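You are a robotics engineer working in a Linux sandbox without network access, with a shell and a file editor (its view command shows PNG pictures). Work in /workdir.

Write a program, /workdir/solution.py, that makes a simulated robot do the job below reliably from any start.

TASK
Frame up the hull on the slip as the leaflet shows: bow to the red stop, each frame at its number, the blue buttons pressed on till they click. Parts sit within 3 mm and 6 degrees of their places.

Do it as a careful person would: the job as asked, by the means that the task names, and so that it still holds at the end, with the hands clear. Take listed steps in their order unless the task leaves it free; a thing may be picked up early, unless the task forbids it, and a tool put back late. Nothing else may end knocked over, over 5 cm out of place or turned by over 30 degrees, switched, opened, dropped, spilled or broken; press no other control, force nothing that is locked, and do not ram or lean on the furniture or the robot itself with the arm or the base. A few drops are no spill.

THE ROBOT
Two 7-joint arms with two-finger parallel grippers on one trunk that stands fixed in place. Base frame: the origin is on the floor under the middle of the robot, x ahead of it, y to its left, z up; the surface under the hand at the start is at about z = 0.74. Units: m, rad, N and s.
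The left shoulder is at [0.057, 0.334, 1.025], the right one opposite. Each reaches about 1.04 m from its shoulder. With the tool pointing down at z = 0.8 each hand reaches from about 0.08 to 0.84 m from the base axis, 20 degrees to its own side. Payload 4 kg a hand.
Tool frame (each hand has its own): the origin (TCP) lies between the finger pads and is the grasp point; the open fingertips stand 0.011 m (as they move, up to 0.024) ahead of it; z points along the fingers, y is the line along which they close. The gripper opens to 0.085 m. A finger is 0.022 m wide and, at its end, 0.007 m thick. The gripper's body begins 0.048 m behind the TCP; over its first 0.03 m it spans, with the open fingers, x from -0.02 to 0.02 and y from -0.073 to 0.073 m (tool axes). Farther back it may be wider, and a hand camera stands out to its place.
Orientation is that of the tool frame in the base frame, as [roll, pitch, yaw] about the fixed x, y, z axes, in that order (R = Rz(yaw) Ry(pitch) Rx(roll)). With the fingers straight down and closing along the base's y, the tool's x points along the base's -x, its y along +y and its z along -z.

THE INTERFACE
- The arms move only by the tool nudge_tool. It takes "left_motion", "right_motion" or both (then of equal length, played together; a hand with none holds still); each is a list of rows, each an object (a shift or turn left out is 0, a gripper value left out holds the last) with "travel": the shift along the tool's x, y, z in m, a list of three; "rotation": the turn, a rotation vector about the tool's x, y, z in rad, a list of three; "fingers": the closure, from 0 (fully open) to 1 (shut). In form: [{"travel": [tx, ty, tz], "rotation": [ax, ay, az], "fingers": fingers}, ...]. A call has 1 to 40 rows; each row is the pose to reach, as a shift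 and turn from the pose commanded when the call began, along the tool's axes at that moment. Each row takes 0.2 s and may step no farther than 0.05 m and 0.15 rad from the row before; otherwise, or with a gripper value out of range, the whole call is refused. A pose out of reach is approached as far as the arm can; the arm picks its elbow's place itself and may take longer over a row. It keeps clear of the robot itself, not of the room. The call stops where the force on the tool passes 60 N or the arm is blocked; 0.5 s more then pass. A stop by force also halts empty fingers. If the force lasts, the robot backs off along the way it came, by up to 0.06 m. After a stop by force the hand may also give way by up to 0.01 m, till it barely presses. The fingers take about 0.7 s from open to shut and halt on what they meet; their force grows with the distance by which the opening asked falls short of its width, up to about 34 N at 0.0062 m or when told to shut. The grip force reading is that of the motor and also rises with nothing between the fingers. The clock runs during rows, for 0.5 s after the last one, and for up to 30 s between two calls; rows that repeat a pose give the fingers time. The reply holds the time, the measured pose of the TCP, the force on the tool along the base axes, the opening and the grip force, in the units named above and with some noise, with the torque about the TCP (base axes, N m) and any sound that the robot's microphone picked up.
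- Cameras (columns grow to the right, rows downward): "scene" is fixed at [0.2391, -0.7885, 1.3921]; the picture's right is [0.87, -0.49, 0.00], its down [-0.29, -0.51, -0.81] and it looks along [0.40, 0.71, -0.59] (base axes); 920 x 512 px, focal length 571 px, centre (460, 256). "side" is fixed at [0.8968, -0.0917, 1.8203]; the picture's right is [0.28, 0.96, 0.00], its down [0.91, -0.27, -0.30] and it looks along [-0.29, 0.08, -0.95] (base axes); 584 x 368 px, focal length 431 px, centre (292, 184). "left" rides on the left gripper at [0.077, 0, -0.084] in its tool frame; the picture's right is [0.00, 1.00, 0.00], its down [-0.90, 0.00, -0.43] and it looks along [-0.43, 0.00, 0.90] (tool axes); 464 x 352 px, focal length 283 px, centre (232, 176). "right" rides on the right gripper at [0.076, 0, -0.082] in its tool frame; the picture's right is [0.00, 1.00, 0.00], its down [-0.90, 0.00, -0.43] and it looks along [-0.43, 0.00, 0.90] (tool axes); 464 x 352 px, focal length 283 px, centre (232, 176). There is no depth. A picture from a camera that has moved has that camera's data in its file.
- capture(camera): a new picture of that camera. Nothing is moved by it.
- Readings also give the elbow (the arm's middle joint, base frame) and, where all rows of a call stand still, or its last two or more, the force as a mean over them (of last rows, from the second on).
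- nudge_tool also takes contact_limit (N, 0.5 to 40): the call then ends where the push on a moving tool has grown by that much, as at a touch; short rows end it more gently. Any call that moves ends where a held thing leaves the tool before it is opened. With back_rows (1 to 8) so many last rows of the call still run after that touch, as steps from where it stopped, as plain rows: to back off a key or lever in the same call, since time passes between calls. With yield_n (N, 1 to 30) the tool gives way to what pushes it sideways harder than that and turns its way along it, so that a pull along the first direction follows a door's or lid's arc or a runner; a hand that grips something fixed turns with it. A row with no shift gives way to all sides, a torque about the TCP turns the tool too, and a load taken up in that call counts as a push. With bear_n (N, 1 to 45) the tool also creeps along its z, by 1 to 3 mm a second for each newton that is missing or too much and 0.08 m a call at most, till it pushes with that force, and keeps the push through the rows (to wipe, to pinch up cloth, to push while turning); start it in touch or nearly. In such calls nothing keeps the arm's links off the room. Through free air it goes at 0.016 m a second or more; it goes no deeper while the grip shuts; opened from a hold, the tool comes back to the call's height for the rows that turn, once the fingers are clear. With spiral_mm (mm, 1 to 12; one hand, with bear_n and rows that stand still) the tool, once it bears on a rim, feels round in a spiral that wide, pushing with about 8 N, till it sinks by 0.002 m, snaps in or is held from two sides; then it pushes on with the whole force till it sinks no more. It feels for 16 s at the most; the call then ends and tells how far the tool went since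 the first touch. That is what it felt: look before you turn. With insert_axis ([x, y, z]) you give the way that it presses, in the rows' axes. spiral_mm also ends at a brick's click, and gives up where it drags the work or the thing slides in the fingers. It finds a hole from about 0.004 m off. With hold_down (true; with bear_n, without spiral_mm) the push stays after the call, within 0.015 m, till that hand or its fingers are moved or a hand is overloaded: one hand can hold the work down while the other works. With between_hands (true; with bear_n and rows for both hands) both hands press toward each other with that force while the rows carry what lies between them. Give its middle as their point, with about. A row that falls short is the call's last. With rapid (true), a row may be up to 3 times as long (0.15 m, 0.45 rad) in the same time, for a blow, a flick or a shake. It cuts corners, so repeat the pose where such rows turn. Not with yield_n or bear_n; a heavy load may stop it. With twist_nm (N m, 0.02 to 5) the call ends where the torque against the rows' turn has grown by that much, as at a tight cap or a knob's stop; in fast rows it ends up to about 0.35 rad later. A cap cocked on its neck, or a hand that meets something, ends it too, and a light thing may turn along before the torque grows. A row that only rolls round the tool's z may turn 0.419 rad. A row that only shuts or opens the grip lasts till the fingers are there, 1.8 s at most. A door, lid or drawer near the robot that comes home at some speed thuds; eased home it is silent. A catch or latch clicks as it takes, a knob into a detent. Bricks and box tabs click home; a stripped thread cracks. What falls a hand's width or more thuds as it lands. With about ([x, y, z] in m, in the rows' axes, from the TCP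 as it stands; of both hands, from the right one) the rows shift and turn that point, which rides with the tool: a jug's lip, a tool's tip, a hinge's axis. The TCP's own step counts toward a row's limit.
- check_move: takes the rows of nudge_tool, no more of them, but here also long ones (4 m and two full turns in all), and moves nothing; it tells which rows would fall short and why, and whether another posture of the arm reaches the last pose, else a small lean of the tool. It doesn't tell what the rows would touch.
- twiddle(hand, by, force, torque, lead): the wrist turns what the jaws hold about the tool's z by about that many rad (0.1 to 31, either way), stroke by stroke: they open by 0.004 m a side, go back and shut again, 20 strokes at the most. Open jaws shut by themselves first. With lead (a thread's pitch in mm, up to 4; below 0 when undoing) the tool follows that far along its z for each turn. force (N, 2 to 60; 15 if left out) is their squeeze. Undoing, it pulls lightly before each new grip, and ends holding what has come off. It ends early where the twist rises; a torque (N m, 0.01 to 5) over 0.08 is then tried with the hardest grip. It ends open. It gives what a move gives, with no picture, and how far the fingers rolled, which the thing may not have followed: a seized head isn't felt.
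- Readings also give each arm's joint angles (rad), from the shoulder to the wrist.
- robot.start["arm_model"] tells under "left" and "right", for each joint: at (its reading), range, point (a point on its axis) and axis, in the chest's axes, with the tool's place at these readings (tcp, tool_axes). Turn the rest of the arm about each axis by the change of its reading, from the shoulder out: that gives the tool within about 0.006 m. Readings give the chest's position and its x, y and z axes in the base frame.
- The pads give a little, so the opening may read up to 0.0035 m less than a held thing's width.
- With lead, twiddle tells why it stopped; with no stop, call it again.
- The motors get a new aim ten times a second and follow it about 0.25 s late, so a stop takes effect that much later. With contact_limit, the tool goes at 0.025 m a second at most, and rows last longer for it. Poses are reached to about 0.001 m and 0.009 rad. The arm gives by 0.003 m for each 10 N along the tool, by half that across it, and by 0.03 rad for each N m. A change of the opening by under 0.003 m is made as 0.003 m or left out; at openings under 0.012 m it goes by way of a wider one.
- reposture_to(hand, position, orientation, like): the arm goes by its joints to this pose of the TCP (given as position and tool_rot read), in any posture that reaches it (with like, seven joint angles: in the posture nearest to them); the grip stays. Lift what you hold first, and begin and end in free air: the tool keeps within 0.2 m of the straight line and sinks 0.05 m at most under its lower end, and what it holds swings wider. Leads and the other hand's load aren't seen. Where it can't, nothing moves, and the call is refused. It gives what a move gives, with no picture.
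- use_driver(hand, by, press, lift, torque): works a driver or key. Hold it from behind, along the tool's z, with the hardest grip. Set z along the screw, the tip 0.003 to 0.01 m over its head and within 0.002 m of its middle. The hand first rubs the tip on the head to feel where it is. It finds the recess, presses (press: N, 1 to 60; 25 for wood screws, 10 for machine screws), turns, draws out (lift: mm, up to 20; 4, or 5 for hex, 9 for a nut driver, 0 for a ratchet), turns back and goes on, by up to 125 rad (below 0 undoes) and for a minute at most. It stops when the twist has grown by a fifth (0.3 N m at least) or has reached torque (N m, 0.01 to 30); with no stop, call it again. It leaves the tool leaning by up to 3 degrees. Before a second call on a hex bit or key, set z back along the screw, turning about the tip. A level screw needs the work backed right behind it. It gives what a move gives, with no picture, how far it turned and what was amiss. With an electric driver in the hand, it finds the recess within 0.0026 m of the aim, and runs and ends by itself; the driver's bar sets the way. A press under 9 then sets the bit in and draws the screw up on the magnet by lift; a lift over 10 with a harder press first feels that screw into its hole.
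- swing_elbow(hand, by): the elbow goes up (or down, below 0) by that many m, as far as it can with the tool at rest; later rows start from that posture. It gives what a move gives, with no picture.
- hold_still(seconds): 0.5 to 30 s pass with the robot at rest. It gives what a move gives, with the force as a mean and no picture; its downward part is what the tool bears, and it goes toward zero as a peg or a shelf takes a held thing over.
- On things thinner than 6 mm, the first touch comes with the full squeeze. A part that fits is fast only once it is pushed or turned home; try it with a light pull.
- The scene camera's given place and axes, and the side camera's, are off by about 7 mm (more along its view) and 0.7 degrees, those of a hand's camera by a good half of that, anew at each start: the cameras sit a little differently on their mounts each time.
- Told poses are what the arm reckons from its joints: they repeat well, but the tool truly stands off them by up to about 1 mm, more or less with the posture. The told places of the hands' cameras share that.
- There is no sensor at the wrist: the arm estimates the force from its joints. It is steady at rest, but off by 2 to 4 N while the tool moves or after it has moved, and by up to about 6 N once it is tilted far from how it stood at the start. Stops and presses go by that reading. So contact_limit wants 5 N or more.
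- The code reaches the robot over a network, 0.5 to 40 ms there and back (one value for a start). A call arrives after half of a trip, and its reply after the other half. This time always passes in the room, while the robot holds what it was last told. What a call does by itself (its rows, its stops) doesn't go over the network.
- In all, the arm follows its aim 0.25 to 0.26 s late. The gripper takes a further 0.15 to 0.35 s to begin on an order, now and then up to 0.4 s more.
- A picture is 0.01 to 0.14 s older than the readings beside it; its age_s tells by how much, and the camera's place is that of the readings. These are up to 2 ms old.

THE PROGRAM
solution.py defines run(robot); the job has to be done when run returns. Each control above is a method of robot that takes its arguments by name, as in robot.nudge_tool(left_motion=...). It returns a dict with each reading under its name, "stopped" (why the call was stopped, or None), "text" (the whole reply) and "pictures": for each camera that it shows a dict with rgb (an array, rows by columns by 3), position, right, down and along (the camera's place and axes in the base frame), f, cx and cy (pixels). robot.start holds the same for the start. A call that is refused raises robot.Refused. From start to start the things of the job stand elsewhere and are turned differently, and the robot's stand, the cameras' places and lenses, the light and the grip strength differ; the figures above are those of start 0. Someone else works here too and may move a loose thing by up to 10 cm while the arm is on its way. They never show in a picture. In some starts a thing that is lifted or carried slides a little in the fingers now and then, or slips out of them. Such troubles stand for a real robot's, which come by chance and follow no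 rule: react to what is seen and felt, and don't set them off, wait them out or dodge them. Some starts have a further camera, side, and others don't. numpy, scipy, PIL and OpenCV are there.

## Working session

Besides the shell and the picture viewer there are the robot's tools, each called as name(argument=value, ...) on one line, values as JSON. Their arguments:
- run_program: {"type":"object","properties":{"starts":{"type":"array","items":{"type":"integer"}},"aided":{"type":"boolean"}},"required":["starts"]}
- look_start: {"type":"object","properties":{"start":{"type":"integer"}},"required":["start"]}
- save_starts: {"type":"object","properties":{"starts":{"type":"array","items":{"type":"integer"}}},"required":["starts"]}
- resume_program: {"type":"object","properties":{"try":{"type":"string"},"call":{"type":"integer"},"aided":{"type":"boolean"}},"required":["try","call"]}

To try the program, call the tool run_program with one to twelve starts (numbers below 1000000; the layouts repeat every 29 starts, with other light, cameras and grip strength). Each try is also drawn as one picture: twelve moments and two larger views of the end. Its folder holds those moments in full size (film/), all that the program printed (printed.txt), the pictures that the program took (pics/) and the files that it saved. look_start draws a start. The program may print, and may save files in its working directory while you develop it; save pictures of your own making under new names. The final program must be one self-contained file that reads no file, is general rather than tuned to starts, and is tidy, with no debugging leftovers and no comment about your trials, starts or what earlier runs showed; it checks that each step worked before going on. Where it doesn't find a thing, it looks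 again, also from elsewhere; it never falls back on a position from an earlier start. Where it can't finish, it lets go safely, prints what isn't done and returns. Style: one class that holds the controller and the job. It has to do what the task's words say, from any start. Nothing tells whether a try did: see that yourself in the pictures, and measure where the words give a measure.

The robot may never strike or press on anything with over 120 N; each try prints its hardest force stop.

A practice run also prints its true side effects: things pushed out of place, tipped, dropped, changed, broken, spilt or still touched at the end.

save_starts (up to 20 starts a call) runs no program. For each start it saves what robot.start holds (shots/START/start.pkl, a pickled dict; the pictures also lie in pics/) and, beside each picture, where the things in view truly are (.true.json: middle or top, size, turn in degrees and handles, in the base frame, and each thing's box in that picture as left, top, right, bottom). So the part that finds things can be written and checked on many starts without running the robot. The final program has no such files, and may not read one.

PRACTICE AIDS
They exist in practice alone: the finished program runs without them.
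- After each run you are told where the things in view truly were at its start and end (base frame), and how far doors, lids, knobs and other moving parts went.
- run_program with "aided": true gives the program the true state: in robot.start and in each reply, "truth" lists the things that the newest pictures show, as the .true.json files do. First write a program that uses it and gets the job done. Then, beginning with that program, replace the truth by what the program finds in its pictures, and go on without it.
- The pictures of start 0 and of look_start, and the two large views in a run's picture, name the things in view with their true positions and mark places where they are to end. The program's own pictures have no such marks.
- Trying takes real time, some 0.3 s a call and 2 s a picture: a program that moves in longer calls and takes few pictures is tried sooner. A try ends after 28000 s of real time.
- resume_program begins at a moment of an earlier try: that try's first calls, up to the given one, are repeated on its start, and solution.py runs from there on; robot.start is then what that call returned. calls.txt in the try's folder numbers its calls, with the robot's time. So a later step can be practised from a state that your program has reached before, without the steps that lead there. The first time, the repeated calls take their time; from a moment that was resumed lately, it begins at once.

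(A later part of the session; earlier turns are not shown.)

```bash
cd /workdir && sed -n 780,1130p src/g_robot.py; cat dev_tail.py
```

```text
        note("close look", part.name, f"{share:.2f} ({part.share:.2f} {part.weakest:.2f})", np.round(offset(before, self.where(part)) * 1e3, 1))  # DEV
        self.confirm(part, share)

    def grip(self, hand, part, grasp):
        """Shuts the fingers on the part, which the pads then centre and square."""
        self.fingers(hand, 0)
        note("pinched", self.gap(hand), self.reading[hand + "_contact_force"], np.round(offset(self.where(part) @ grasp.T, self.tool(hand)) * 1e3, 1))  # DEV
        if not 0.9 * grasp.width - 2.6 * MM < self.gap(hand) < 1.15 * grasp.width + 1 * MM:
            self.fingers(hand, grasp.opening)
            return False
        self.give(part, hand)
        centred = inverse(grasp.T)
        shift, turn = (part.T - centred)[:3, 3], turn_of(part.T @ grasp.T)
        part.T, part.grasp = pose(shift * (1, 0, 1)) @ turned(turn * Y, centred[:3, 3]) @ centred, grasp
        return True

    def take(self, part, take):
        hand, grasp = take.hand, take.grasp
        note("=====", part.name, hand, f"cost {take.cost:.1f}", self.reading["clock"])  # DEV
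        part.T = part.T @ take.twin
        part.tried.append(take.tool)
        above = self.aloft(take.tool, hand_bodies(take.tool, 0))
        views = list(self.look_from(hand, [above @ pose(0.09 * Y), above @ pose(-0.09 * Y), above]))
        if np.linalg.norm((self.tool(hand) - above)[:3, 3]) > 0.01:
            raise RuntimeError(f"the {hand} arm cannot get over it")
        self.find_again(part, views)
        if part.kind == "frame":
            self.identify(part, views)
        self.fingers(hand, grasp.opening)
        top = apply(self.where(part), part.shape.corners)[:, 2].max()
        clear = top + 8 * MM - lowest(hand_bodies(self.where(part) @ grasp.T, grasp.opening))
        if self.move(hand, backed_off(self.where(part) @ grasp.T, clear), guard=8):
            self.lose(part, "something is in the way over it")
        self.find_again(part, [*views[-2:], self.look(hand)])
        tool = self.where(part) @ grasp.T
        self.settle(hand, backed_off(tool, clear))
        if self.move(hand, tool, guard=7, step=4 * MM) and self.tool(hand)[2, 3] > tool[2, 3] + 2.5 * MM:
            self.move(hand, backed_off(self.tool(hand), clear), step=0.015)
            raise RuntimeError("the fingers met something beside it")
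        part.taken_from = self.where(part)
        if not self.grip(hand, part, grasp):
            self.confirm(part, 0)
        self.move(hand, raised(self.tool(hand), 0.02), step=5 * MM)

    def hand_over(self, part, offer, twin, put):
        giver, taker, grasp = part.holder, put.hand, put.grasp
        self.travel(giver, offer)
        view = self.look(giver)
        self.find_in_hand(part, [view], [], [], 6)
        part.T = part.T @ twin
        self.fingers(taker, grasp.opening)
        self.travel(taker, self.where(part) @ grasp.T @ pose(-0.09 * Z))
        try:
            self.move(taker, self.where(part) @ grasp.T @ pose(-0.035 * Z), guard=8)
            self.find_in_hand(part, [self.look(giver), self.look(taker)], [], [], 1)
            self.settle(taker, self.where(part) @ grasp.T @ pose(-0.035 * Z))
            own = part.grasp
            if self.move(taker, self.where(part) @ grasp.T, guard=6, step=4 * MM) or not self.grip(taker, part, grasp):
                raise RuntimeError("the other hand did not get it")
            self.fingers(giver, own.opening)
        finally:
            for hand in HANDS:
                if part.holder != hand:
                    self.move(hand, self.tool(hand) @ pose(-0.09 * Z), step=0.015)
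        self.park(giver)

    def drag(self, part, hand, tool, shift):
        """Slides a lying plate along under the shut fingers. It lags behind them, so it has to be sought afterwards."""
        note("drag", part.name, hand, shift, self.middle(part))  # DEV
        part.tried.append(tool)
        self.park(other(hand))
        self.travel(hand, self.aloft(tool, hand_bodies(tool, 0)))
        self.fingers(hand, 0)
        if not self.move(hand, raised(tool, 0.012), guard=8):
            self.move(hand, raised(tool, -0.012), guard=5, step=2 * MM)
            self.follow(hand, between(self.tool(hand), pose(shift) @ self.tool(hand), 6.5 * MM), bear_n=4)
        self.forget(part)
        part.near = part.near + 0.6 * shift
        self.rise(hand)

    def lay_down(self, part):
        """Lets a held plate go, as flat as the grasp allows, on the widest piece of bare mat."""
        hand, normal = part.holder, (part.T @ part.shape.solids[0].axes)[:3, 2]
        room = self.room() * self.on_mat(GRID, -0.03)
        leans = sorted((pose(turn=roll * DEG * X) for roll in range(-40, 41, 10)), key=lambda lean: -abs(lean[2, :3] @ normal))
        ways = []
        for spot, azimuth in itertools.product(GRID[::5, ::5].reshape(-1, 3)[np.argsort(-room[::5, ::5].ravel())[:30]], range(0, 360, 30)):
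            tool = upright_tool(0 * X, azimuth) @ leans[0]
            tool = pose(spot - apply(tool @ part.T, part.shape.middle) * (1, 1, 0)) @ tool
            tool = raised(tool, self.level + MM - lowest(self.carried(hand, tool)))
            ways.append((-at_grid(room, apply(tool @ part.T, part.shape.wire)).clip(0, 8).mean(), tool))
        for _, tool in sorted(ways, key=lambda way: way[0]):
            bodies = self.carried(hand, tool)
            if not clash(bodies, self.obstacles(), 0.01):
                if all(posture(self.arms[hand], one) is not None for one in (tool, self.aloft(tool, bodies))):
                    self.set_down(part, tool @ part.T)
                    return self.forget(part)
        raise RuntimeError("there is no room to lay it down")

    def set_down(self, part, at):
        hand, tool = part.holder, at @ inverse(part.T)
        self.park(other(hand))
        self.travel(hand, self.aloft(tool, self.carried(hand, tool)))
        self.move(hand, raised(tool, 0.012), guard=6)
        self.move(hand, raised(tool, -1.5 * MM), guard=5, step=2 * MM)
        self.give(part, None)
        self.fingers(hand, part.grasp.opening)
        self.move(hand, backed_off(self.tool(hand), 0.03), step=0.01)
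        self.rise(hand)

    def put_away(self, part):
        """Sets a held part down on bare mat, upright if the grasp allows, or else on its side."""
        grasp = Record(**{**vars(part.grasp), "T": inverse(part.T)})
        for turn in (0 * X, 90 * DEG * X, np.pi * X) if part.kind == "button" else (0 * X,):
            for at in itertools.islice(self.free_places(part, turn), 120):
                for put in sorted(self.holds(part, at, [grasp], [part.holder]), key=lambda put: put.cost):
                    if self.has_room(part, put, grasp.opening):
                        return self.set_down(part, at @ put.twin)
        return self.set_down(part, part.taken_from) if part.kind == "button" else self.lay_down(part)

    # ------------------------------------------------------------ seating

    def measure_hull(self, views, hull):
        """Fits the slip, and the hull's lean in it, to these sightings. Returns the unknowns of that fit."""
        for lost in (False, True):
            unknowns = [loosen(self.slip, (1.5, 1.5, 0.7), (0.002, 0.002, 0.3)), *(loosen(view.tool, 0.8, 0.2) for view in views[1:])]
            if self.keel.seated:
                unknowns.append(loosen(self.keel, (0.05, 0.01, 0.005), (1.5, 0.002, 0.005)))
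            search(hull, unknowns, 8)
            refine(hull, unknowns)
            if support(hull) > 0.8 * SEEN:
                return unknowns
            if lost or self.fit(views, self.slip, 10, 3, 25, 0.5, 0.01) < SEEN and not self.find_slip(views):
                raise RuntimeError("the slip is not where it was")

    def find_in_hand(self, part, views, hull, unknowns, roll=0.5):
        """Fits a part that may have slid between the pads, or turned out of their plane by that roll (degrees),
        together with the sightings of the hull and their unknowns. Tells how well the best view bears it out."""
        seen, believed = self.sightings(views, [part]), part.T
        closing, fits = np.abs(part.T[1, :3]) * (part.holder in HANDS), []
        for scale, reach in ((1, 14), (3, 30)):
            part.T = believed
            search(seen, [loosen(part, scale * (3 - 2.8 * closing), scale * (roll + 3 * closing))], reach)
            refine(hull + seen, [part, *unknowns])
            share = max(support([one]) for one in seen)
            fits.append((share - 0.04 * (scale - 1), share, part.T))
            if share > SEEN:
                break
        _, share, part.T = max(fits, key=lambda one: one[0])
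        show("observe " + part.name, hull + seen)  # DEV
        note("in hand", part.name, *(f"{support([one]):.2f}" for one in seen), np.round(offset(believed, part.T) * 1e3, 1), len(fits))  # DEV
        return share

    def observe(self, part, hand, watching):
        """Measures the hull and the part, in the hand or just let go, with the hand's camera and the watching one."""
        views = [self.look(hand)] + ([self.look(other(hand))] if watching else [])
        before = self.slip.T  # DEV
        hull = self.sightings(views, [thing for thing in self.hull() if thing is not part])
        share = self.find_in_hand(part, views, hull, self.measure_hull(views, hull))
        note("observe", f"hull {support(hull):.2f} slip", np.round(offset(before, self.slip.T)[[0, 1, 2, 5]] * 1e3, 1), "keel", np.round(offset(self.keel.seat, self.keel.T)[[0, 1, 3]] * 1e3, 1) if part is not self.keel else "")  # DEV
        return share

    def misfit(self, part):
        """How far the part's middle is from its seat, and by what angle it is turned from it."""
        at, seat = self.where(part), self.goal(part)
        shift = np.linalg.norm(apply(at, part.shape.middle) - apply(seat, part.shape.middle))
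        if part.kind == "button":
            return shift, np.arccos(np.clip(at[:3, 2] @ seat[:3, 2], -1, 1))
        turns = [offset(seat @ twin, at)[3:] for twin in part.shape.twins]
        return shift, min(np.linalg.norm(turn * (0.4 if part.kind == "stringer" else 1, 1, 1)) for turn in turns)

    def lean(self):
        return abs(offset(self.keel.seat, self.keel.T)[3])

    def stand_up(self, hand):
        """Rights the hull, which can lean in its groove, by the part that the hand still holds."""
        lean, leaning = self.lean(), self.where(self.keel)
        self.keel.T = pose(self.keel.T[:3, 3], heading(self.keel.T[:, 0]) * Z)
        if lean > 0.7 * DEG:
            self.move(hand, self.where(self.keel) @ inverse(leaning) @ self.tool(hand), guard=10, step=1 * MM)

    def press(self, hand, clicks):
        """Presses ever harder, by the spring of the arm, till there is a click."""
        for depth in (5, 9, 13, 17):
            if self.clicks == clicks:
                levels = [*range(1, depth + 1), depth, depth, depth / 2, 0]
                self.follow(hand, [raised(self.tool(hand), -level * MM) for level in levels])
                note("pressed", depth, self.clicks)  # DEV
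        return self.clicks > clicks

    def insert(self, part, twin, watching):
        """Lowers the held part into its seat by sight and by feel. Where it meets something, it lifts and looks again."""
        hand, clicks = part.holder, self.clicks
        for shift in ((0, 0), (0, 0), (0.9, 0), (-0.9, 0), (0, 0.9), (0, -0.9)):
            self.observe(part, hand, watching)
            tool = pose(self.slip.T[:3, :2] @ shift * MM) @ self.goal(part) @ twin @ inverse(part.T)
            self.settle(hand, raised(tool, part.depth + HOVER))
            self.settle(hand, raised(tool, part.depth + 4 * MM))
            note("aimed", np.round((self.tool(hand) - tool)[:3, 3] * 1e3, 1), np.round(offset(tool, self.tool(hand))[3:] * 1e3, 1))  # DEV
            self.move(hand, raised(tool, -1.5 * MM), guard=8, step=2 * MM)
            short = self.tool(hand)[2, 3] - tool[2, 3]
            note("lowered", np.round((self.tool(hand) - tool)[:3, 3] * 1e3, 1), self.reading[hand + "_contact_force"])  # DEV
            if short < 4.5 * MM and self.press(hand, clicks) if part.kind == "button" else short < 2 * MM:
                return
            self.observe(part, hand, watching)  # DEV
            self.move(hand, raised(self.tool(hand), part.depth + HOVER - short), step=5 * MM)
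        self.clear_hands()
        self.put_away(part)
        self.lose(part, "it does not go in")

    def seat(self, part):
        """Carries the held part to its place, seats it, lets go and looks whether it sits."""
        hand, grasp = part.holder, Record(**{**vars(part.grasp), "T": inverse(part.T)})
        puts = sorted(self.holds(part, self.goal(part), [grasp], [hand]), key=lambda put: put.cost + 0.15 * np.abs(put.joints - self.joints(hand)).max())
        put = next((put for put in puts if self.has_room(part, put, grasp.width + RELEASE / 2)), None)
        if put is None:
            return self.put_away(part)
        self.travel(hand, self.aloft(put.tool, self.carried(hand, put.tool)))
        if self.move(hand, raised(put.tool, part.depth + HOVER), guard=8):
            raise RuntimeError("something is in the way over the hull")
        watching = self.watch(other(hand), part)
        self.insert(part, put.twin, watching)
        if part.kind == "button":
            self.observe(part, hand, watching)
        self.give(part, "slip" if part is self.keel else "keel")
        self.stand_up(hand)
        self.fingers(hand, grasp.width + RELEASE)
        self.move(hand, raised(self.tool(hand), 0.06), step=0.015)
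        self.fingers(hand, 0.06)
        share = self.observe(part, hand, watching)
        shift, turn = self.misfit(part)
        note("seated", part.name, f"{share:.2f} {shift / MM:.1f} mm {turn / DEG:.1f} deg")  # DEV
        part.seated = part.kind == "button" or share > SEEN and shift < 2.6 * MM and turn < 5 * DEG
        if part.seated:
            play = offset(part.seat, part.T @ inverse(put.twin))
            part.T = part.seat @ pose(np.clip(play[:3], -0.6 * MM, 0.6 * MM) * (1, 1, 0), play[5] * Z * (part.kind == "frame"))
        self.park(other(hand))

    # ------------------------------------------------------------ the job

    def fetch(self, part):
        """Takes the part in a grasp that can seat it; if there is none, moves it to where there is one."""
        self.locate(part)
        if part.kind == "button":
            self.examine(part)
        takes, puts = self.takes(part, self.where(part), []), self.holds(part, self.goal(part))
        direct = next(self.pairs(part, takes, puts), None)
        if direct:
            return self.take(part, direct[0])
        takes = self.takes(part, self.where(part), part.rescues)
        note("takes", len(takes), np.round(sorted(take.risk for take in takes)[:5], 1))  # DEV
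        if part.kind != "button" and all(take.risk > RISKY for take in takes):
            stroke = self.plan_drag(part, all(take.risk > 2.5 * RISKY for take in takes))
            if stroke:
                return self.drag(part, *stroke)
        if not takes:
            self.lose(part, "no hand can get at it")
        takes = [take for take in takes if take.risk < RISKY + min(one.risk for one in takes)]
        pinches = distinct(take.grasp for take in takes if take.grasp.width == PLY * MM)
        direct = next(self.pairs(part, takes, self.holds(part, self.goal(part), pinches)), None)
        if direct:
            return self.take(part, direct[0])
        handover = None if part.kind == "button" else self.plan_handover(part, takes, puts)
        if handover:
            self.take(part, handover[0])
            return self.hand_over(part, *handover[1:])
        detour = self.plan_set_down(part, takes, puts)
        if detour:
            self.take(part, detour[0])
            return self.set_down(part, detour[1].at @ detour[1].twin)
        self.take(part, min(takes, key=lambda take: take.cost))

    def clear_hands(self):
        for step in (self.rise, self.park):
            for hand in sorted(HANDS, key=lambda hand: len(self.held(hand))):
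                self.attempt(step, hand)

    def attempt(self, step, *arguments):
        """Runs a step and tells whether it got to its end."""
        try:
            step(*arguments)
        except (RuntimeError, self.robot.Refused, np.linalg.LinAlgError) as trouble:
            print(" ".join([step.__name__, *(getattr(one, "name", one) for one in arguments)]) + f": {trouble}")
            return False
        return True

    def fit_in(self, part):
        if part.holder not in HANDS:
            self.fetch(part)
        if part.holder in HANDS:
            self.seat(part)

    def straighten(self, part):
        """Takes hold of a seated part to right the hull by it."""
        holds = sorted(self.holds(part, self.where(part)), key=lambda hold: hold.cost)
        hold = next((hold for hold in holds if self.has_room(part, hold, hold.grasp.opening)), None)
        if hold is None:
            raise RuntimeError("no hand can get at it")
        self.park(other(hold.hand))
        self.travel(hold.hand, self.aloft(hold.tool, hand_bodies(hold.tool, 0)))
        self.fingers(hold.hand, hold.grasp.opening)
        self.settle(hold.hand, raised(hold.tool, 0.025))
        if not self.move(hold.hand, hold.tool, guard=7, step=4 * MM):
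            self.fingers(hold.hand, 0)
            self.stand_up(hold.hand)
            self.fingers(hold.hand, hold.grasp.opening)
        self.rise(hold.hand)

    def inspect(self):
        """Looks the finished hull over from several sides and rights it if it leans."""
        for _ in range(3):
            views = []
            for hand in HANDS:
                spot = self.middle(self.keel) + 0.05 * side_of(hand) * Y
                cameras = [vantage(spot, side_of(hand) * azimuth, 52, 0.3) for azimuth in (60, 0, 120, 90, 30)]
                views += itertools.islice(self.look_from(hand, [camera @ inverse(self.mounts[hand].T) for camera in cameras]), 2)
            seen = self.sightings(views, self.hull())
            self.measure_hull(views, seen)
            note("inspect", f"lean {self.lean() / DEG:.1f}", *(f"{thing.name}:{support([one for one in seen if one.chain[-1] is thing]):.2f}" for thing in self.hull()))  # DEV
            show("inspect", seen)  # DEV
            if self.lean() < 1.2 * DEG:
                return
            self.straighten(next(part for part in self.parts if part.kind == "aft deck"))
        raise RuntimeError("the hull still leans")

    def persist(self, step, *arguments, until=lambda: True):
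        """Repeats a step till it has worked, with the hands cleared after each trouble."""
        for _ in range(TRIES):
            if not self.attempt(step, *arguments):
                self.clear_hands()
            elif until():
                return True
        return False

    def build(self):
        done = (self.persist(self.first_survey)
                and all(self.persist(self.fit_in, part, until=lambda: part.seated) for part in self.parts)
                and self.attempt(self.inspect))
        for part in self.held("left") + self.held("right"):
            self.attempt(self.put_away, part)
        self.clear_hands()
        missing = [part.name for part in self.parts if not part.seated] or ["the last check"]
        print("The hull is framed up." if done else "Not done: " + ", ".join(missing))


def run(robot):
    Shipwright(robot).build()


# ---- development only
import pickle as _pickle, time as _time, traceback as _tb
np.set_printoptions(suppress=True, linewidth=220, precision=3)
_state = {'calls': 0}
def note(*a):
    if a[0] in ('nudge_tool', 'reposture_to', 'hold_still') and not any(a[1:]): return
    print(f"[{_state['calls']}]", *a)
def show(name, seen):
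    if not name.startswith(('observe', 'seek', 'close', 'examine', 'inspect')): return
    ims = []
    for view in distinct(x.view for x in seen):
        own = [x for x in seen if x.view is view]; last = own[-1]
        c = project(view, apply(chain_pose(last.chain), last.shape.corners)); mid = (c.min(0) + c.max(0)) / 2
        half = float(np.clip(np.ptp(c, axis=0).max() * 0.65, 35, 240)); k = 240 / half
        im = cv2.warpAffine((255 * (view.rgb[..., ::-1] / 255) ** 0.75).astype('u1'), np.array([[k, 0, 240 - k * mid[0]], [0, k, 200 - k * mid[1]]]), (480, 400), flags=cv2.INTER_CUBIC)
        for e in LAST:
            if e.seen.view is view:
                for q, a in zip((edge_geometry(e.seen, e.index, [])[0] - mid) * k + (240, 200), e.agree):
                    cv2.circle(im, (int(q[0] * 16), int(q[1] * 16)), 18, (0, 255, 255) if a > 0.35 else (255, 0, 255) if a > 0.12 else (0, 0, 255), -1, cv2.LINE_AA, 4)
        cv2.putText(im, f"{_state['calls']} {name} {support([last]):.2f}", (4, 16), 0, 0.5, (255, 255, 255), 1)
        ims.append(im)
    cv2.imwrite(f"fit_{_state['calls']:04d}_{name.split()[0]}.jpg", np.hstack(ims))
class Recorder:
    def __init__(self, robot):
        self._r = robot; self.start = robot.start; self.Refused = robot.Refused; self.log = [('start', {}, robot.start)]
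    def __getattr__(self, name):
        f = getattr(self._r, name)
        def call(**kw):
            _state['calls'] += 1
            try: r = f(**kw)
            except self._r.Refused as e:
                self.log.append((name, kw, {'refused': str(e)})); raise
            k = dict(r)
            if k.get('pictures'): k['pictures'] = {c: {**p, 'rgb': cv2.imencode('.png', np.asarray(p['rgb']))[1]} for c, p in k['pictures'].items()}
            self.log.append((name, kw, k)); return r
        return call
DROPS = 0
class Clumsy(Shipwright):
    def __init__(self, robot):
        super().__init__(robot); self.random = np.random.default_rng(int(np.asarray(robot.start['pictures']['left']['rgb']).sum())); self.dropped = set()
    def seat(self, part):
        if part.name in self.dropped or self.random.random() > DROPS * (1 if part.kind == 'frame' else 1.5):
            self.dropped.add(part.name); return super().seat(part)
        self.dropped.add(part.name); hand, u, f = part.holder, self.random.random(), self.random.random()
        tool = self.tool(hand); up = self.aloft(tool, self.carried(hand, tool))
        if u < 0.3: way = between(tool, raised(tool, f * (up - tool)[2, 3] + 0.05), 0.025); way += [way[-1]] * 2
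        elif u < 0.8:
            self.rise(hand); shift = (apply(self.goal(part), part.shape.middle) - self.middle(part)) * (1, 1, 0)
            way = between(self.tool(hand), pose(shift * f + 0.03 * unit(shift)) @ self.tool(hand), 0.025); way = [self.tool(hand)] * 2 + way
        else:
            grasp = Record(**{**vars(part.grasp), "T": inverse(part.T)}); puts = sorted(self.holds(part, self.goal(part), [grasp], [hand]), key=lambda put: put.cost)
            if not puts: return super().seat(part)
            self.travel(hand, self.aloft(puts[0].tool, self.carried(hand, puts[0].tool)))
            self.move(hand, pose((*self.random.normal(size=2) * 0.002, 0)) @ raised(puts[0].tool, part.depth + HOVER + 0.04 * f), guard=8); way = [self.tool(hand)] * 3
        steps = [offset(self.tool(hand), w) for w in way]
        rows = [{"travel": list(s[:3]), "rotation": list(s[3:])} for s in steps]; rows[max(len(rows) - 4, 0)]['fingers'] = float(1 - min(self.gap(hand) + 0.015, OPEN) / OPEN)
        self.reading = self.robot.nudge_tool(**{hand + '_motion': rows}); note('DROP', part.name, f'{u:.2f} {f:.2f}', self.middle(part), self.reading.get('heard'))
        self.lose(part, 'dropped on purpose')
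    def persist(self, step, *arguments, until=lambda: True):
        ok = super().persist(step, *arguments, until=until)
        if not ok and arguments:
            note('GAVE UP', arguments[0].name)
            for part in self.held("left") + self.held("right"): self.attempt(self.put_away, part)
        return ok or bool(arguments) and arguments[0] is not self.keel
def run(robot):
    global TRIES
    if DROPS: TRIES = 7
    r = Recorder(robot); t = _time.process_time(); s = (Clumsy if DROPS else Shipwright)(r)
    try: s.build()
    except Exception: print(_tb.format_exc())
    finally: _pickle.dump(r.log, open('rec.pkl', 'wb'))
    print('cpu', round(_time.process_time() - t), 'calls', _state['calls'], 'left', [p.name for p in s.parts if not p.seated]); print('\n' * 0 + ' ' * 2450 + 'END')
def snapshot(s, part, views, spot):
    state = dict(parts=[(p.T, p.holder, p.seated, p.near, p.tried) for p in s.parts], slip=s.slip.T, leaflet=s.leaflet.T, mat=s.mat.T, bare=s.bare, mounts={h: m.T for h, m in s.mounts.items()},
                 part=s.parts.index(part), spot=spot, call=_state['calls'], views=len(views))
    _pickle.dump(state, open(f"snap_{_state['calls']:04d}.pkl", 'wb'))
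```

```bash
cd /workdir && cat src/f_plan.py src/e_kin.py src/b_shapes.py
```

```text
# ---------------------------------------------------------------- the parts and the ways to hold them

COMPASS = np.c_[circle(0, 0, 1, 24), np.zeros(24)]


def pinch(spot, closing, toward, tilt, width, opening, cost=0.0, beyond=6):
    """A grasp in a part's axes: the pads come in that way, leaning about the closing line, till they reach the spot."""
    along = pose(turn=tilt * DEG * closing)[:3, :3] @ toward
    across = np.cross(closing, along)
    deepest = (PAD * MM @ [across @ toward, along @ toward]).max()
    tip = np.array(spot) * MM + beyond * MM * (along - (along @ toward) * toward) - deepest * toward
    return Record(T=pose_from_axes(tip - fingertip(width * MM) * along, across, closing, along),
                  width=width * MM, opening=opening * MM, cost=cost)


def from_above(spots, closing, width, opening):
    return [pinch(spot, side * closing, -Z, tilt, width, opening, abs(spot[0]) / 50 + (spot[2] - spots[0][2]) / 5)
            for spot in spots for side in (1, -1) for tilt in range(-36, 37, 12)]


def by_edges(shape, places):
    """Grasps across a plate that lies on a face or is propped up at a slant."""
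    plate, found = shape.solids[0], []
    rim = np.vstack([edge[0] for edge in prism_edges(plate, MM)]) / MM
    for x, face, roll in itertools.product(places, (1, -1), range(-36, 37, 12)):
        _, closing, toward = (plate.axes @ pose(turn=roll * DEG * X))[:3, :3].T * np.c_[[1, 1, face]]
        strip = rim[np.abs(rim[:, 0] - x) < 9]
        across, width = strip @ closing, np.ptp(strip @ closing)
        spot = x * X + (across.min() + width / 2) * closing + ((strip @ toward).max() + 0.3) * toward
        for play, cost in ((9, 0), (4.5, 1.5)):
            found += [pinch(spot, side * closing, toward, tilt, width, width + play, cost + abs(x) / 100 + abs(roll) / 30)
                      for side in (1, -1) for tilt in (0, -20, 20) if width < 76]
    return found


def by_faces(shape):
    """Grasps all round the rim of a plate that leans on something."""
    plate, found = shape.solids[0], []
    corners = cv2.convexHull(np.float32(plate.outline / MM))[:, 0]
    normal, middle = plate.axes[:3, 2], (plate.low + plate.high) / 2 / MM
    for start, end in zip(corners, np.roll(corners, -1, axis=0)):
        inward = np.cross(normal, apply(plate.axes, [*unit(end - start), 0]))
        count = int(np.linalg.norm(end - start) / 30 + 0.6)
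        for place in np.linspace(start, end, 2 * count + 1)[1::2]:
            for depth, opening, cost in ((12, 16, 1), (5.5, 10, 2.5)):
                spot = apply(plate.axes, [*place, middle]) + depth * inward
                found += [pinch(spot, side * normal, inward, tilt, PLY, opening, cost)
                          for side in (1, -1) for tilt in (0, -35, 35)]
    return [grasp for grasp in found if not clash(hand_bodies(grasp.T, grasp.opening)[:1], [(shape, np.eye(4))], MM)]


def button_grasps():
    """By its side, deep or shallow and at a slant from either end; and by its two ends."""
    width, middle = 2 * BUTTON_RADIUS, BUTTON_HEIGHT / 2
    slants = [(0, 3.5), (0, -1.5), (12, 3.5), (24, 4), (24, -1.5), (36, 4.5), (48, 5), (60, 5)]
    by_side = [pinch((0, 0, middle - end * depth), Y, -end * Z, side * tilt, width, 29, (depth < 0) * 0.7, 3)
               for end in (1, -1) for tilt, depth in slants for side in (1, -1)[:1 + (tilt > 0)]]
    by_ends = [pinch((0, 0.6, middle), side * Z, -Y, tilt, BUTTON_HEIGHT, 25, 0, 4) for side in (1, -1) for tilt in (0, -22, 22)]
    return by_side + by_ends


def make_part(name, kind, shape, seat, depth, grasps, across=()):
    """Seat is its pose in the hull, depth how far it travels down into it. The grasps can seat it; a plate
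    that has fallen is taken across at those places or by its rim. T is its pose in its holder's axes."""
    rescues = by_edges(shape, across) + by_faces(shape) if across else []
    return Record(name=name, kind=kind, shape=shape, seat=seat, depth=depth * MM, grasps=grasps, rescues=rescues,
                  T=None, holder=None, near=None, grasp=None, taken_from=None, seated=False, tried=[])


def kit():
    """The parts in the leaflet's order."""
    def at(x, y, z, yaw=0):
        return pose(np.array([x, y, z]) * MM, yaw * DEG * Z)

    grasps = from_above([(x, 0, 32) for x in (0, -45, 45, -90, 90)], Y, PLY, 22)
    parts = [make_part("keel", "keel", KEEL, at(0.1, 0, 0), 10, grasps, (-95, -57, 57, 95))]
    for k, x in enumerate(STATIONS):
        seat, grasps = at(x, 0, KEEL_TOP - FRAME_HEIGHT, 90), from_above([(18, 0, 30)], Y, PLY, 20)
        parts.append(make_part(f"frame {k + 1}", "frame", FRAMES[k], seat, FRAME_HEIGHT, grasps, (-15, 0)))
    for name, y in (("port stringer", NOTCH), ("starboard stringer", -NOTCH)):
        seat = at(-19, y, KEEL_TOP - STRINGER_HEIGHT)
        grasps = from_above([(x, 0, z) for x in (0, 38, 76) for z in (4, 8.5)], Y, PLY, 18)
        parts.append(make_part(name, "stringer", STRINGER, seat, STRINGER_HEIGHT, grasps, (0, 40, 80, 110)))
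    for name, shape, x, hatch, across in (("aft deck", AFT_DECK, -81, 40, -75), ("fore deck", FORE_DECK, 84, 26, 20)):
        grasps = from_above([(0, 0, 7)], Y, 28, 44) + from_above([(0, 0, 7)], X, hatch, hatch + 16)
        parts.append(make_part(name, name, shape, at(x, 0, KEEL_TOP), 13, grasps, [across]))
    for name, x in (("aft button", PEGS[0]), ("fore button", PEGS[-1])):
        parts.append(make_part(name, "button", BUTTON, at(x, 0, KEEL_TOP + PLY), 9, button_grasps()))
    return parts


def resting(shape, turn, level, spot=(0, 0, 0)):
    """The pose of a shape that is turned so and rests on that level, with its middle over that spot."""
    T = pose(spot, turn) @ pose(-shape.middle)
    return raised(T, level - lowest([(shape, T)]))


def strain(joints):
    """How awkward a posture is: the arm stretched, or the wrist near the end of its turn."""
    return 3 * max(0, 0.9 - joints[3]) + 2 * max(0, abs(joints[6]) - 2.3) + 2 * max(0, abs(joints[5]) - 1.7)


def vantage(target, azimuth, slant, distance):
    """The pose of a camera that looks at the target from that side, so far off the vertical, over its fingers."""
    along = -pose(turn=azimuth * DEG * Z)[:3, :3] @ [np.sin(slant * DEG), 0, np.cos(slant * DEG)]
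    down = unit(Z - along[2] * along)
    return pose_from_axes(target - distance * along, np.cross(down, along), down, along)


def upright_tool(at, azimuth):
    """The tool pointing down, with its camera on that side."""
    return pose(at, azimuth * DEG * Z) @ pose(turn=np.pi * X)


def backed_off(tool, height):
    """The tool's pose drawn back to that height over itself, as steeply as what is between its fingers allows."""
    way = Z - tool[2, 1] * tool[:3, 1]
    return pose(way * height / way[2]) @ tool

# ---------------------------------------------------------------- the arms' reach

HAND_LENGTH = 0.31


def arm_model(start, hand):
    model = start["arm_model"][hand]
    chest = pose_from_axes(start["chest position"], *np.array(start["chest axes"], float))
    tool = pose_from_axes(model["tcp"], *np.array(model["tool_axes"], float))
    return Record(at=np.array(model["at"]), range=np.array(model["range"]), tool=chest @ tool,
                  points=apply(chest, model["point"]), axes=unit(np.array(model["axis"]) @ chest[:3, :3].T))


def forward(arm, joints):
    """The tool's pose at these joint angles, its Jacobian, and a point on each joint's axis."""
    T, points, axes = np.eye(4), np.zeros((7, 3)), np.zeros((7, 3))
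    for k in range(7):
        points[k], axes[k] = apply(T, arm.points[k]), T[:3, :3] @ arm.axes[k]
        T = T @ turned(arm.axes[k] * (joints[k] - arm.at[k]), arm.points[k])
    T = T @ arm.tool
    return T, np.vstack([np.cross(axes, T[:3, 3] - points).T, axes.T]), points


def posture(arm, target):
    """Joint angles for a tool pose, with the elbow up and room left in every joint. None if there are none."""
    wrist = apply(target, -HAND_LENGTH * Z) - arm.points[1]
    if not 0.29 < np.linalg.norm(wrist) < 0.716:
        return None
    joints = np.array([-heading(wrist), 0.5, 0, 1.5, 0, 1.1, 0])
    joints[6] = (joints[0] * -1 - heading(target[:, 0]) + np.pi) % (2 * np.pi) - np.pi
    for _ in range(25):
        T, jacobian, _ = forward(arm, joints)
        error = np.r_[target[:3, 3] - T[:3, 3], 0.3 * turn_of(target @ inverse(T)), -0.1 * joints[2]]
        if np.abs(error).max() < 0.002:
            if joints[5] < 0:
                joints[4:] = joints[4] + np.pi, -joints[5], joints[6] + np.pi
            joints = (joints + np.pi) % (2 * np.pi) - np.pi
            room = np.ptp(arm.range, axis=1) / 2 - np.abs(joints - arm.range.mean(1))
            return joints if room.min() > 0.13 and joints[5] > 0.2 else None
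        system = np.vstack([jacobian * np.c_[[1, 1, 1, 0.3, 0.3, 0.3]], 0.1 * np.eye(7)[2]])
        step = system.T @ np.linalg.solve(system @ system.T + 1e-4 * np.eye(7), error)
        joints += step * min(1, 0.6 / np.abs(step).max())
    return None


def arm_line(arm, joints):
    """Points along the middle of the arm, from the shoulder to the gripper's body."""
    tool, _, points = forward(arm, joints)
    corners = [points[1], points[3], points[5], apply(tool, -0.16 * Z)]
    return np.vstack([np.linspace(a, b, 10) for a, b in zip(corners, corners[1:])])


def apart(line, other):
    return np.linalg.norm(line[:, None] - other, axis=2).min()


def between(start, end, shift=0.04, turn=0.12):
    """Poses on the straight way from start (left out) to end, no farther apart than these steps."""
    step = offset(start, end)
    count = int(np.ceil(max(np.linalg.norm(step[:3]) / shift, np.linalg.norm(step[3:]) / turn, 1e-6)))
    return [start @ pose(step[:3] * k / count, step[3:] * k / count) for k in range(1, count + 1)]


def swing(start, end):
    """Postures on the way from one (left out) to another, with the joints turning evenly."""
    return np.linspace(start, end, int(np.abs((end - start) * (3, 3, 2, 2, 1, 1, 1)).max() / 0.15) + 2)[1:]

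# ---------------------------------------------------------------- shapes

STATIONS = [-152 + 38 * k for k in range(8)]
PEGS = [-133, -19, 19, 133]
FRAME_WIDTHS = [72, 84, 92, 100, 96, 88, 78, 62]
STOP = np.array([133, 0, 8]) * MM
NOTCH = 24
KEEL_TOP = 62
FRAME_HEIGHT = 50
STRINGER_HEIGHT = 16
PLY = 4
BOARD = 20
MAT_THICKNESS = 8
MAT_HALF = np.array([150, 430])
PAGE = pose(turn=-60 * DEG * Y)
PAGE_SIZE = np.array([300, 420])
HATCH_TOP = 19
BUTTON_RADIUS = 8.3
BUTTON_HEIGHT = 15
WOOD, BLUE, RED, ANY = range(4)
COLOURS = {"ply": WOOD, "oak": WOOD, "blue": BLUE, "red": RED}
SHADES = {"white": 1, "black": -1}
PLANES = {"xy": np.eye(4), "xz": pose(turn=90 * DEG * X), "yz": pose(turn=np.ones(3) * 120 * DEG / 3 ** 0.5)}


def prism(outline, low, high, plane="xy", stuff=None, round_=False):
    """An outline drawn out from low to high. One of no height is a print; one of no stuff shows no edges."""
    outline = np.array(outline, float) * MM
    after = np.roll(outline, -1, axis=0)
    if np.sum(outline[:, 0] * after[:, 1] - outline[:, 1] * after[:, 0]) < 0:
        outline = outline[::-1]
    corners = np.array([[*corner, level * MM] for level in (low, high) for corner in outline])
    return Record(outline=outline, low=low * MM, high=high * MM, axes=PLANES[plane], stuff=stuff,
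                  round=round_, corners=apply(PLANES[plane], corners))


def rectangle(x0, x1, y0, y1):
    return [(x0, y0), (x1, y0), (x1, y1), (x0, y1)]


def circle(x, y, radius, corners=20):
    angles = np.linspace(0, 2 * np.pi, corners, endpoint=False)
    return np.c_[x + radius * np.cos(angles), y + radius * np.sin(angles)]


def mirrored(half, axis):
    """A whole outline from its half; the coordinate with that index changes sign."""
    other = np.array(half, float)[::-1]
    other[:, axis] *= -1
    return np.vstack([half, other])


def slot(at, mouth, bottom, width, flare=1.5):
    """A slot with a flared mouth, for an outline that runs toward greater x."""
    neck = mouth + np.sign(bottom - mouth) * 3
    half = [(-width / 2 - flare, mouth), (-width / 2, neck), (-width / 2, bottom)]
    return list(mirrored(half, 0) + (at, 0))


def prism_edges(solid, spacing):
    """For each edge: points on it, its tangent, the normals of its two faces, and whether it shows only as a rim."""
    start = np.c_[solid.outline, np.zeros(len(solid.outline))]
    along = np.roll(start, -1, axis=0) - start
    outward = unit(np.cross(along, Z))
    edges = []
    for i in range(len(start)):
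        if solid.high == solid.low:
            edges.append((start[i] + solid.high * Z, along[i], (np.sign(solid.high + 1e-9) * Z, outward[i]), False))
            continue
        edges += [(start[i] + solid.low * Z, along[i], (-Z, outward[i]), False),
                  (start[i] + solid.high * Z, along[i], (Z, outward[i]), False),
                  (start[i] + solid.low * Z, (solid.high - solid.low) * Z, (outward[i - 1], outward[i]),
                   outward[i - 1] @ outward[i] > 0.8)]
    turn = solid.axes[:3, :3].T
    for begin, span, normals, rim_only in edges:
        count = max(1, int(np.linalg.norm(span) / spacing))
        if np.linalg.norm(span) > 1.9 * MM or solid.round:
            points = begin + np.outer((np.arange(count) + 0.5) / count, span)
            yield points @ turn, unit(span) @ turn, np.array(normals) @ turn, rim_only


def make_shape(solids, prints=(), spacing=2.5 * MM, twins=()):
    """A body of prisms with prints on it, and points along all that shows as an edge.
    Twins are the turns about its middle that leave it as it was."""
    edges = [(*edge, solid.stuff, COLOURS.get(solid.stuff, ANY), SHADES[solid.stuff] if solid.high == solid.low else 0)
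             for solid in (*solids, *prints) if solid.stuff for edge in prism_edges(solid, spacing)]
    counts = [len(edge[0]) for edge in edges]
    corners = np.vstack([solid.corners for solid in solids])
    wire = np.vstack([corners, *(edge[0] for solid in solids for edge in prism_edges(solid, 4 * MM))])
    shape = Record(solids=solids, corners=corners, wire=wire, middle=(corners.min(0) + corners.max(0)) / 2,
                   points=np.vstack([edge[0] for edge in edges]), edge=np.repeat(np.arange(len(edges)), counts))
    shape.radius = np.linalg.norm(corners - shape.middle, axis=1).max()
    shape.emphasis = np.ones(len(shape.points))
    shape.twins = [turned(turn, shape.middle) for turn in (0 * Z, *twins)]
    shape.tangents, shape.normals, shape.rim_only, shape.stuff, shape.colour, shape.shade = (
        np.repeat(np.array([edge[column] for edge in edges]), counts, axis=0) for column in range(1, 7))
    return shape


def slip_shape():
    board = prism(rectangle(-190, 190, -44.8, 44.8), -BOARD + 4, 0, stuff="navy")
    rails = [prism(rectangle(-163, 121, side * 3.3, side * 9.5), 0, 10, stuff="oak") for side in (-1, 1)]
    ends = [prism(rectangle(-176.4, -163, -9, 9), 0, 10, stuff="oak"),
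            prism(rectangle(121, 144.5, -12, 12), 0, 8.2, stuff="red")]
    lines = [prism(rectangle(x - 1, x + 1, -43.5, -11), 0, 0, stuff="white") for x in STATIONS]
    shape = make_shape([board, *rails, *ends], lines, spacing=4 * MM)
    shape.emphasis[(np.abs(shape.tangents[:, 1]) > 0.5) & (shape.shade == 0) | (shape.colour == RED)] = 2.5
    return shape


def keel_shape():
    marks = {x: slot(x, KEEL_TOP, KEEL_TOP - 25, 4.6) for x in STATIONS}
    marks.update({x: list(mirrored([(-3, KEEL_TOP), (-3, 71), (-1.4, 75)], 0) + (x, 0)) for x in PEGS})
    top = [corner for x in sorted(marks) for corner in marks[x]]
    outline = [(-162, 0), (-162, KEEL_TOP), *top, (178, KEEL_TOP), (153, 27.5), (120, 10.5), (120, 0)]
    return make_shape([prism(outline, -PLY / 2, PLY / 2, "xz", "ply")])


def frame_shape(number):
    half = FRAME_WIDTHS[number - 1] / 2
    notch = slot(NOTCH, FRAME_HEIGHT, FRAME_HEIGHT - STRINGER_HEIGHT, 5.2) if 1 < number < 8 else []
    bilge = {6: 16, 7: 20, 8: 24}.get(number, 14)
    side = [(half, FRAME_HEIGHT), (half, 44), (0.86 * half, bilge), (0.555 * half, 4 + (bilge - 14) * 0.6), (0.24 * half, 0)]
    outline = mirrored([*notch, *side, *slot(0, 0, 25, 4.7)[:2:-1]], 0)
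    labels = [prism(circle(0, 38, 11), level, level, "xz", "white", True) for level in (-PLY / 2, PLY / 2)]
    shape = make_shape([prism(outline, -PLY / 2, PLY / 2, "xz", "ply")], labels, twins=[np.pi * Z])
    shape.emphasis[(np.abs(shape.points[:, 0]) > 0.8 * half * MM) & (np.abs(shape.tangents[:, 0]) < 0.5)] = 3
    return shape


def stringer_shape():
    bar = prism(rectangle(-128, 128, 0, STRINGER_HEIGHT), -PLY / 2, PLY / 2, "xz", "oak")
    return make_shape([bar], twins=np.pi * np.eye(3))


def deck_shape(half_outline, hatch, holes):
    """A deck, about the middle of its hatch."""
    plate = prism(mirrored(half_outline, 1), 0, PLY, stuff="ply")
    block = prism(rectangle(-hatch / 2, hatch / 2, -14, 14), PLY, HATCH_TOP, stuff="oak")
    return make_shape([plate, block], [prism(circle(x, 0, 3.3, 12), PLY, PLY, stuff="black", round_=True) for x in holes])


def button_shape():
    body = prism(circle(0, 0, BUTTON_RADIUS, 24), 0, BUTTON_HEIGHT, stuff="blue", round_=True)
    return make_shape([body], twins=[angle * DEG * Z for angle in range(30, 360, 30)])


PAD = mirrored([(11, -37.5), (11, -6), (10.2, -3), (8, -0.8), (5, 0)], 0)


def fingertip(gap):
    """How far the fingertips stand ahead of the TCP: they swing forward as they close."""
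    return (np.sqrt(57.15 ** 2 - (gap / MM / 2 - 4.9) ** 2) - 33.0) * MM


@lru_cache(maxsize=64)
def gripper_shape(gap):
    """Pads, fingers, links and body, in the tool's axes. Its plain edges are the pads' sharp ones."""
    inner, tip = gap / MM / 2, fingertip(gap) / MM
    pad = PAD + (0, tip)
    elbow = np.array([(62, -66), (67, -79), (68, -90)])
    elbow = [np.interp(inner, (2, 25, 42.5), column) for column in elbow.T]
    solids = []
    for side in (-1, 1):
        def layer(outline, start, end, stuff=None):
            return prism(outline, *sorted((side * (inner + start), side * (inner + end))), "xz", stuff)
        links = [(inner + 1, tip - 39), (inner + 13, tip - 39), (inner + 28, tip - 45), elbow, (6, -90)]
        solids += [layer(pad, 0, 1.6, "black"), layer(pad, 1.6, 7, "grey"),
                   layer(rectangle(-7.5, 7.5, tip - 40, tip - 6), 7, 13),
                   prism(np.array(links) * (side, 1), -14, 14, "yz")]
    shape = make_shape([*solids, prism(rectangle(-40, 40, -150, -48), -20, 20, "yz")])
    x, y, z = shape.points.T / MM
    shape.plain = np.where(shape.stuff == "grey", x > 10.5, (np.abs(y) < inner + 0.1) & (x < 5) & (z > tip - 37))
    return shape


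def wrist_shape():
    """The hand's camera, the wrist and the housing on it, in the tool's axes."""
    return make_shape([prism(rectangle(20, 104, -24, 24), -115, -68, stuff="grey"),
                       prism(circle(0, 0, 50, 8), -360, -110), prism(rectangle(0, 95, -50, 50), -220, -160)])


WRIST = wrist_shape()
LEAFLET = make_shape([prism([(-10, 0), (146, 272), (170, 272), (180, 0)], -222, 222, "xz", "white")], spacing=0.1)
MAT = make_shape([prism(rectangle(*np.outer(MAT_HALF, (-1, 1)).flat), -MAT_THICKNESS, 0, stuff="green")], spacing=6 * MM)
SLIP = slip_shape()
KEEL = keel_shape()
FRAMES = [frame_shape(number) for number in range(1, 9)]
STRINGER = stringer_shape()
AFT_DECK = deck_shape([(-80.5, 36), (-33, 43), (5, 47), (43, 51), (80.5, 49)], 40, (-52, 62))
FORE_DECK = deck_shape([(-83.5, 49), (-46, 45), (-8, 40), (30, 32), (66, 18.5), (91.5, 3)], 26, (-65, 49))
BUTTON = button_shape()


def inside(outline, points):
    start, end = outline, np.roll(outline, -1, axis=0)
    x, y = points[:, :1], points[:, 1:2]
    slope = (end[:, 0] - start[:, 0]) / (end[:, 1] - start[:, 1] + 1e-15)
    crossed = ((start[:, 1] > y) != (end[:, 1] > y)) & (x < start[:, 0] + (y - start[:, 1]) * slope)
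    return crossed.sum(1) % 2 == 1


def blocked(shape, T, starts, ends):
    """Which of the straight ways from starts to ends pass through the shape at that pose."""
    hit = np.zeros(len(starts), bool)
    ways = np.broadcast_to(ends - starts, starts.shape)
    to_middle = apply(T, shape.middle) - starts
    nearest = np.clip((to_middle * ways).sum(1) / ((ways ** 2).sum(1) + 1e-15), 0, 1)
    close = np.flatnonzero(np.linalg.norm(to_middle - nearest[:, None] * ways, axis=1) < shape.radius)
    for solid in shape.solids if len(close) else ():
        local = inverse(T @ solid.axes)
        begin, way = apply(local, starts[close]), ways[close] @ local[:3, :3].T
        way[np.abs(way) < 1e-12] = 1e-12
        low, high = np.r_[solid.outline.min(0), solid.low], np.r_[solid.outline.max(0), solid.high]
        bounds = np.array([(low - begin) / way, (high - begin) / way])
        enter, leave = np.maximum(bounds.min(0).max(1), 0), np.minimum(bounds.max(0).min(1), 1)
        within = enter < leave
        if not within.any():
            continue
        a = (begin + enter[:, None] * way)[within, :2]
        span = ((leave - enter)[:, None] * way)[within, None, :2]
        side = np.roll(solid.outline, -1, axis=0) - solid.outline
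        gap = solid.outline - a[:, None]
        area = span[..., 0] * side[:, 1] - span[..., 1] * side[:, 0] + 1e-18
        s = (gap[..., 0] * side[:, 1] - gap[..., 1] * side[:, 0]) / area
        t = (gap[..., 0] * span[..., 1] - gap[..., 1] * span[..., 0]) / area
        crosses = ((s > 0) & (s < 1) & (t > 0) & (t < 1)).any(1)
        hit[close[within]] |= crosses | inside(solid.outline, a + span[:, 0] / 2)
    return hit


def within(shape, points, margin):
    """Which of the points, in the shape's axes, lie in it or within the margin of it."""
    found = np.zeros(len(points), bool)
    near = np.flatnonzero((np.abs(points - shape.middle) < shape.corners.max(0) - shape.middle + margin).all(1))
    for solid in shape.solids if len(near) else ():
        local = points[near] @ solid.axes[:3, :3]
        low, high = np.r_[solid.outline.min(0), solid.low], np.r_[solid.outline.max(0), solid.high]
        boxed = ((local > low - margin) & (local < high + margin)).all(1)
        if boxed.any():
            sides, off = np.roll(solid.outline, -1, axis=0) - solid.outline, local[boxed, None, :2] - solid.outline
            along = np.clip((off * sides).sum(2) / ((sides ** 2).sum(1) + 1e-15), 0, 1)
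            distance = np.linalg.norm(off - along[..., None] * sides, axis=2).min(1)
            found[near[boxed]] |= inside(solid.outline, local[boxed]) | (distance < margin)
    return found


def clash(bodies, others, margin):
    """Whether any of the bodies comes within the margin of any of the others; each is a shape and its pose."""
    for (a, at_a), (b, at_b) in itertools.product(bodies, others):
        if np.linalg.norm(apply(at_a, a.middle) - apply(at_b, b.middle)) < a.radius + b.radius + margin:
            step = inverse(at_b) @ at_a
            if within(b, apply(step, a.wire), margin).any() or within(a, apply(inverse(step), b.wire), margin).any():
                return True
    return False


def wire_of(bodies):
    return np.vstack([apply(T, shape.wire) for shape, T in bodies])


def lowest(bodies):
    return min(apply(T, shape.corners)[:, 2].min() for shape, T in bodies)


def hand_bodies(tool, gap):
    return [(gripper_shape(round(gap * 5, 3) / 5), tool), (WRIST, tool)]
```

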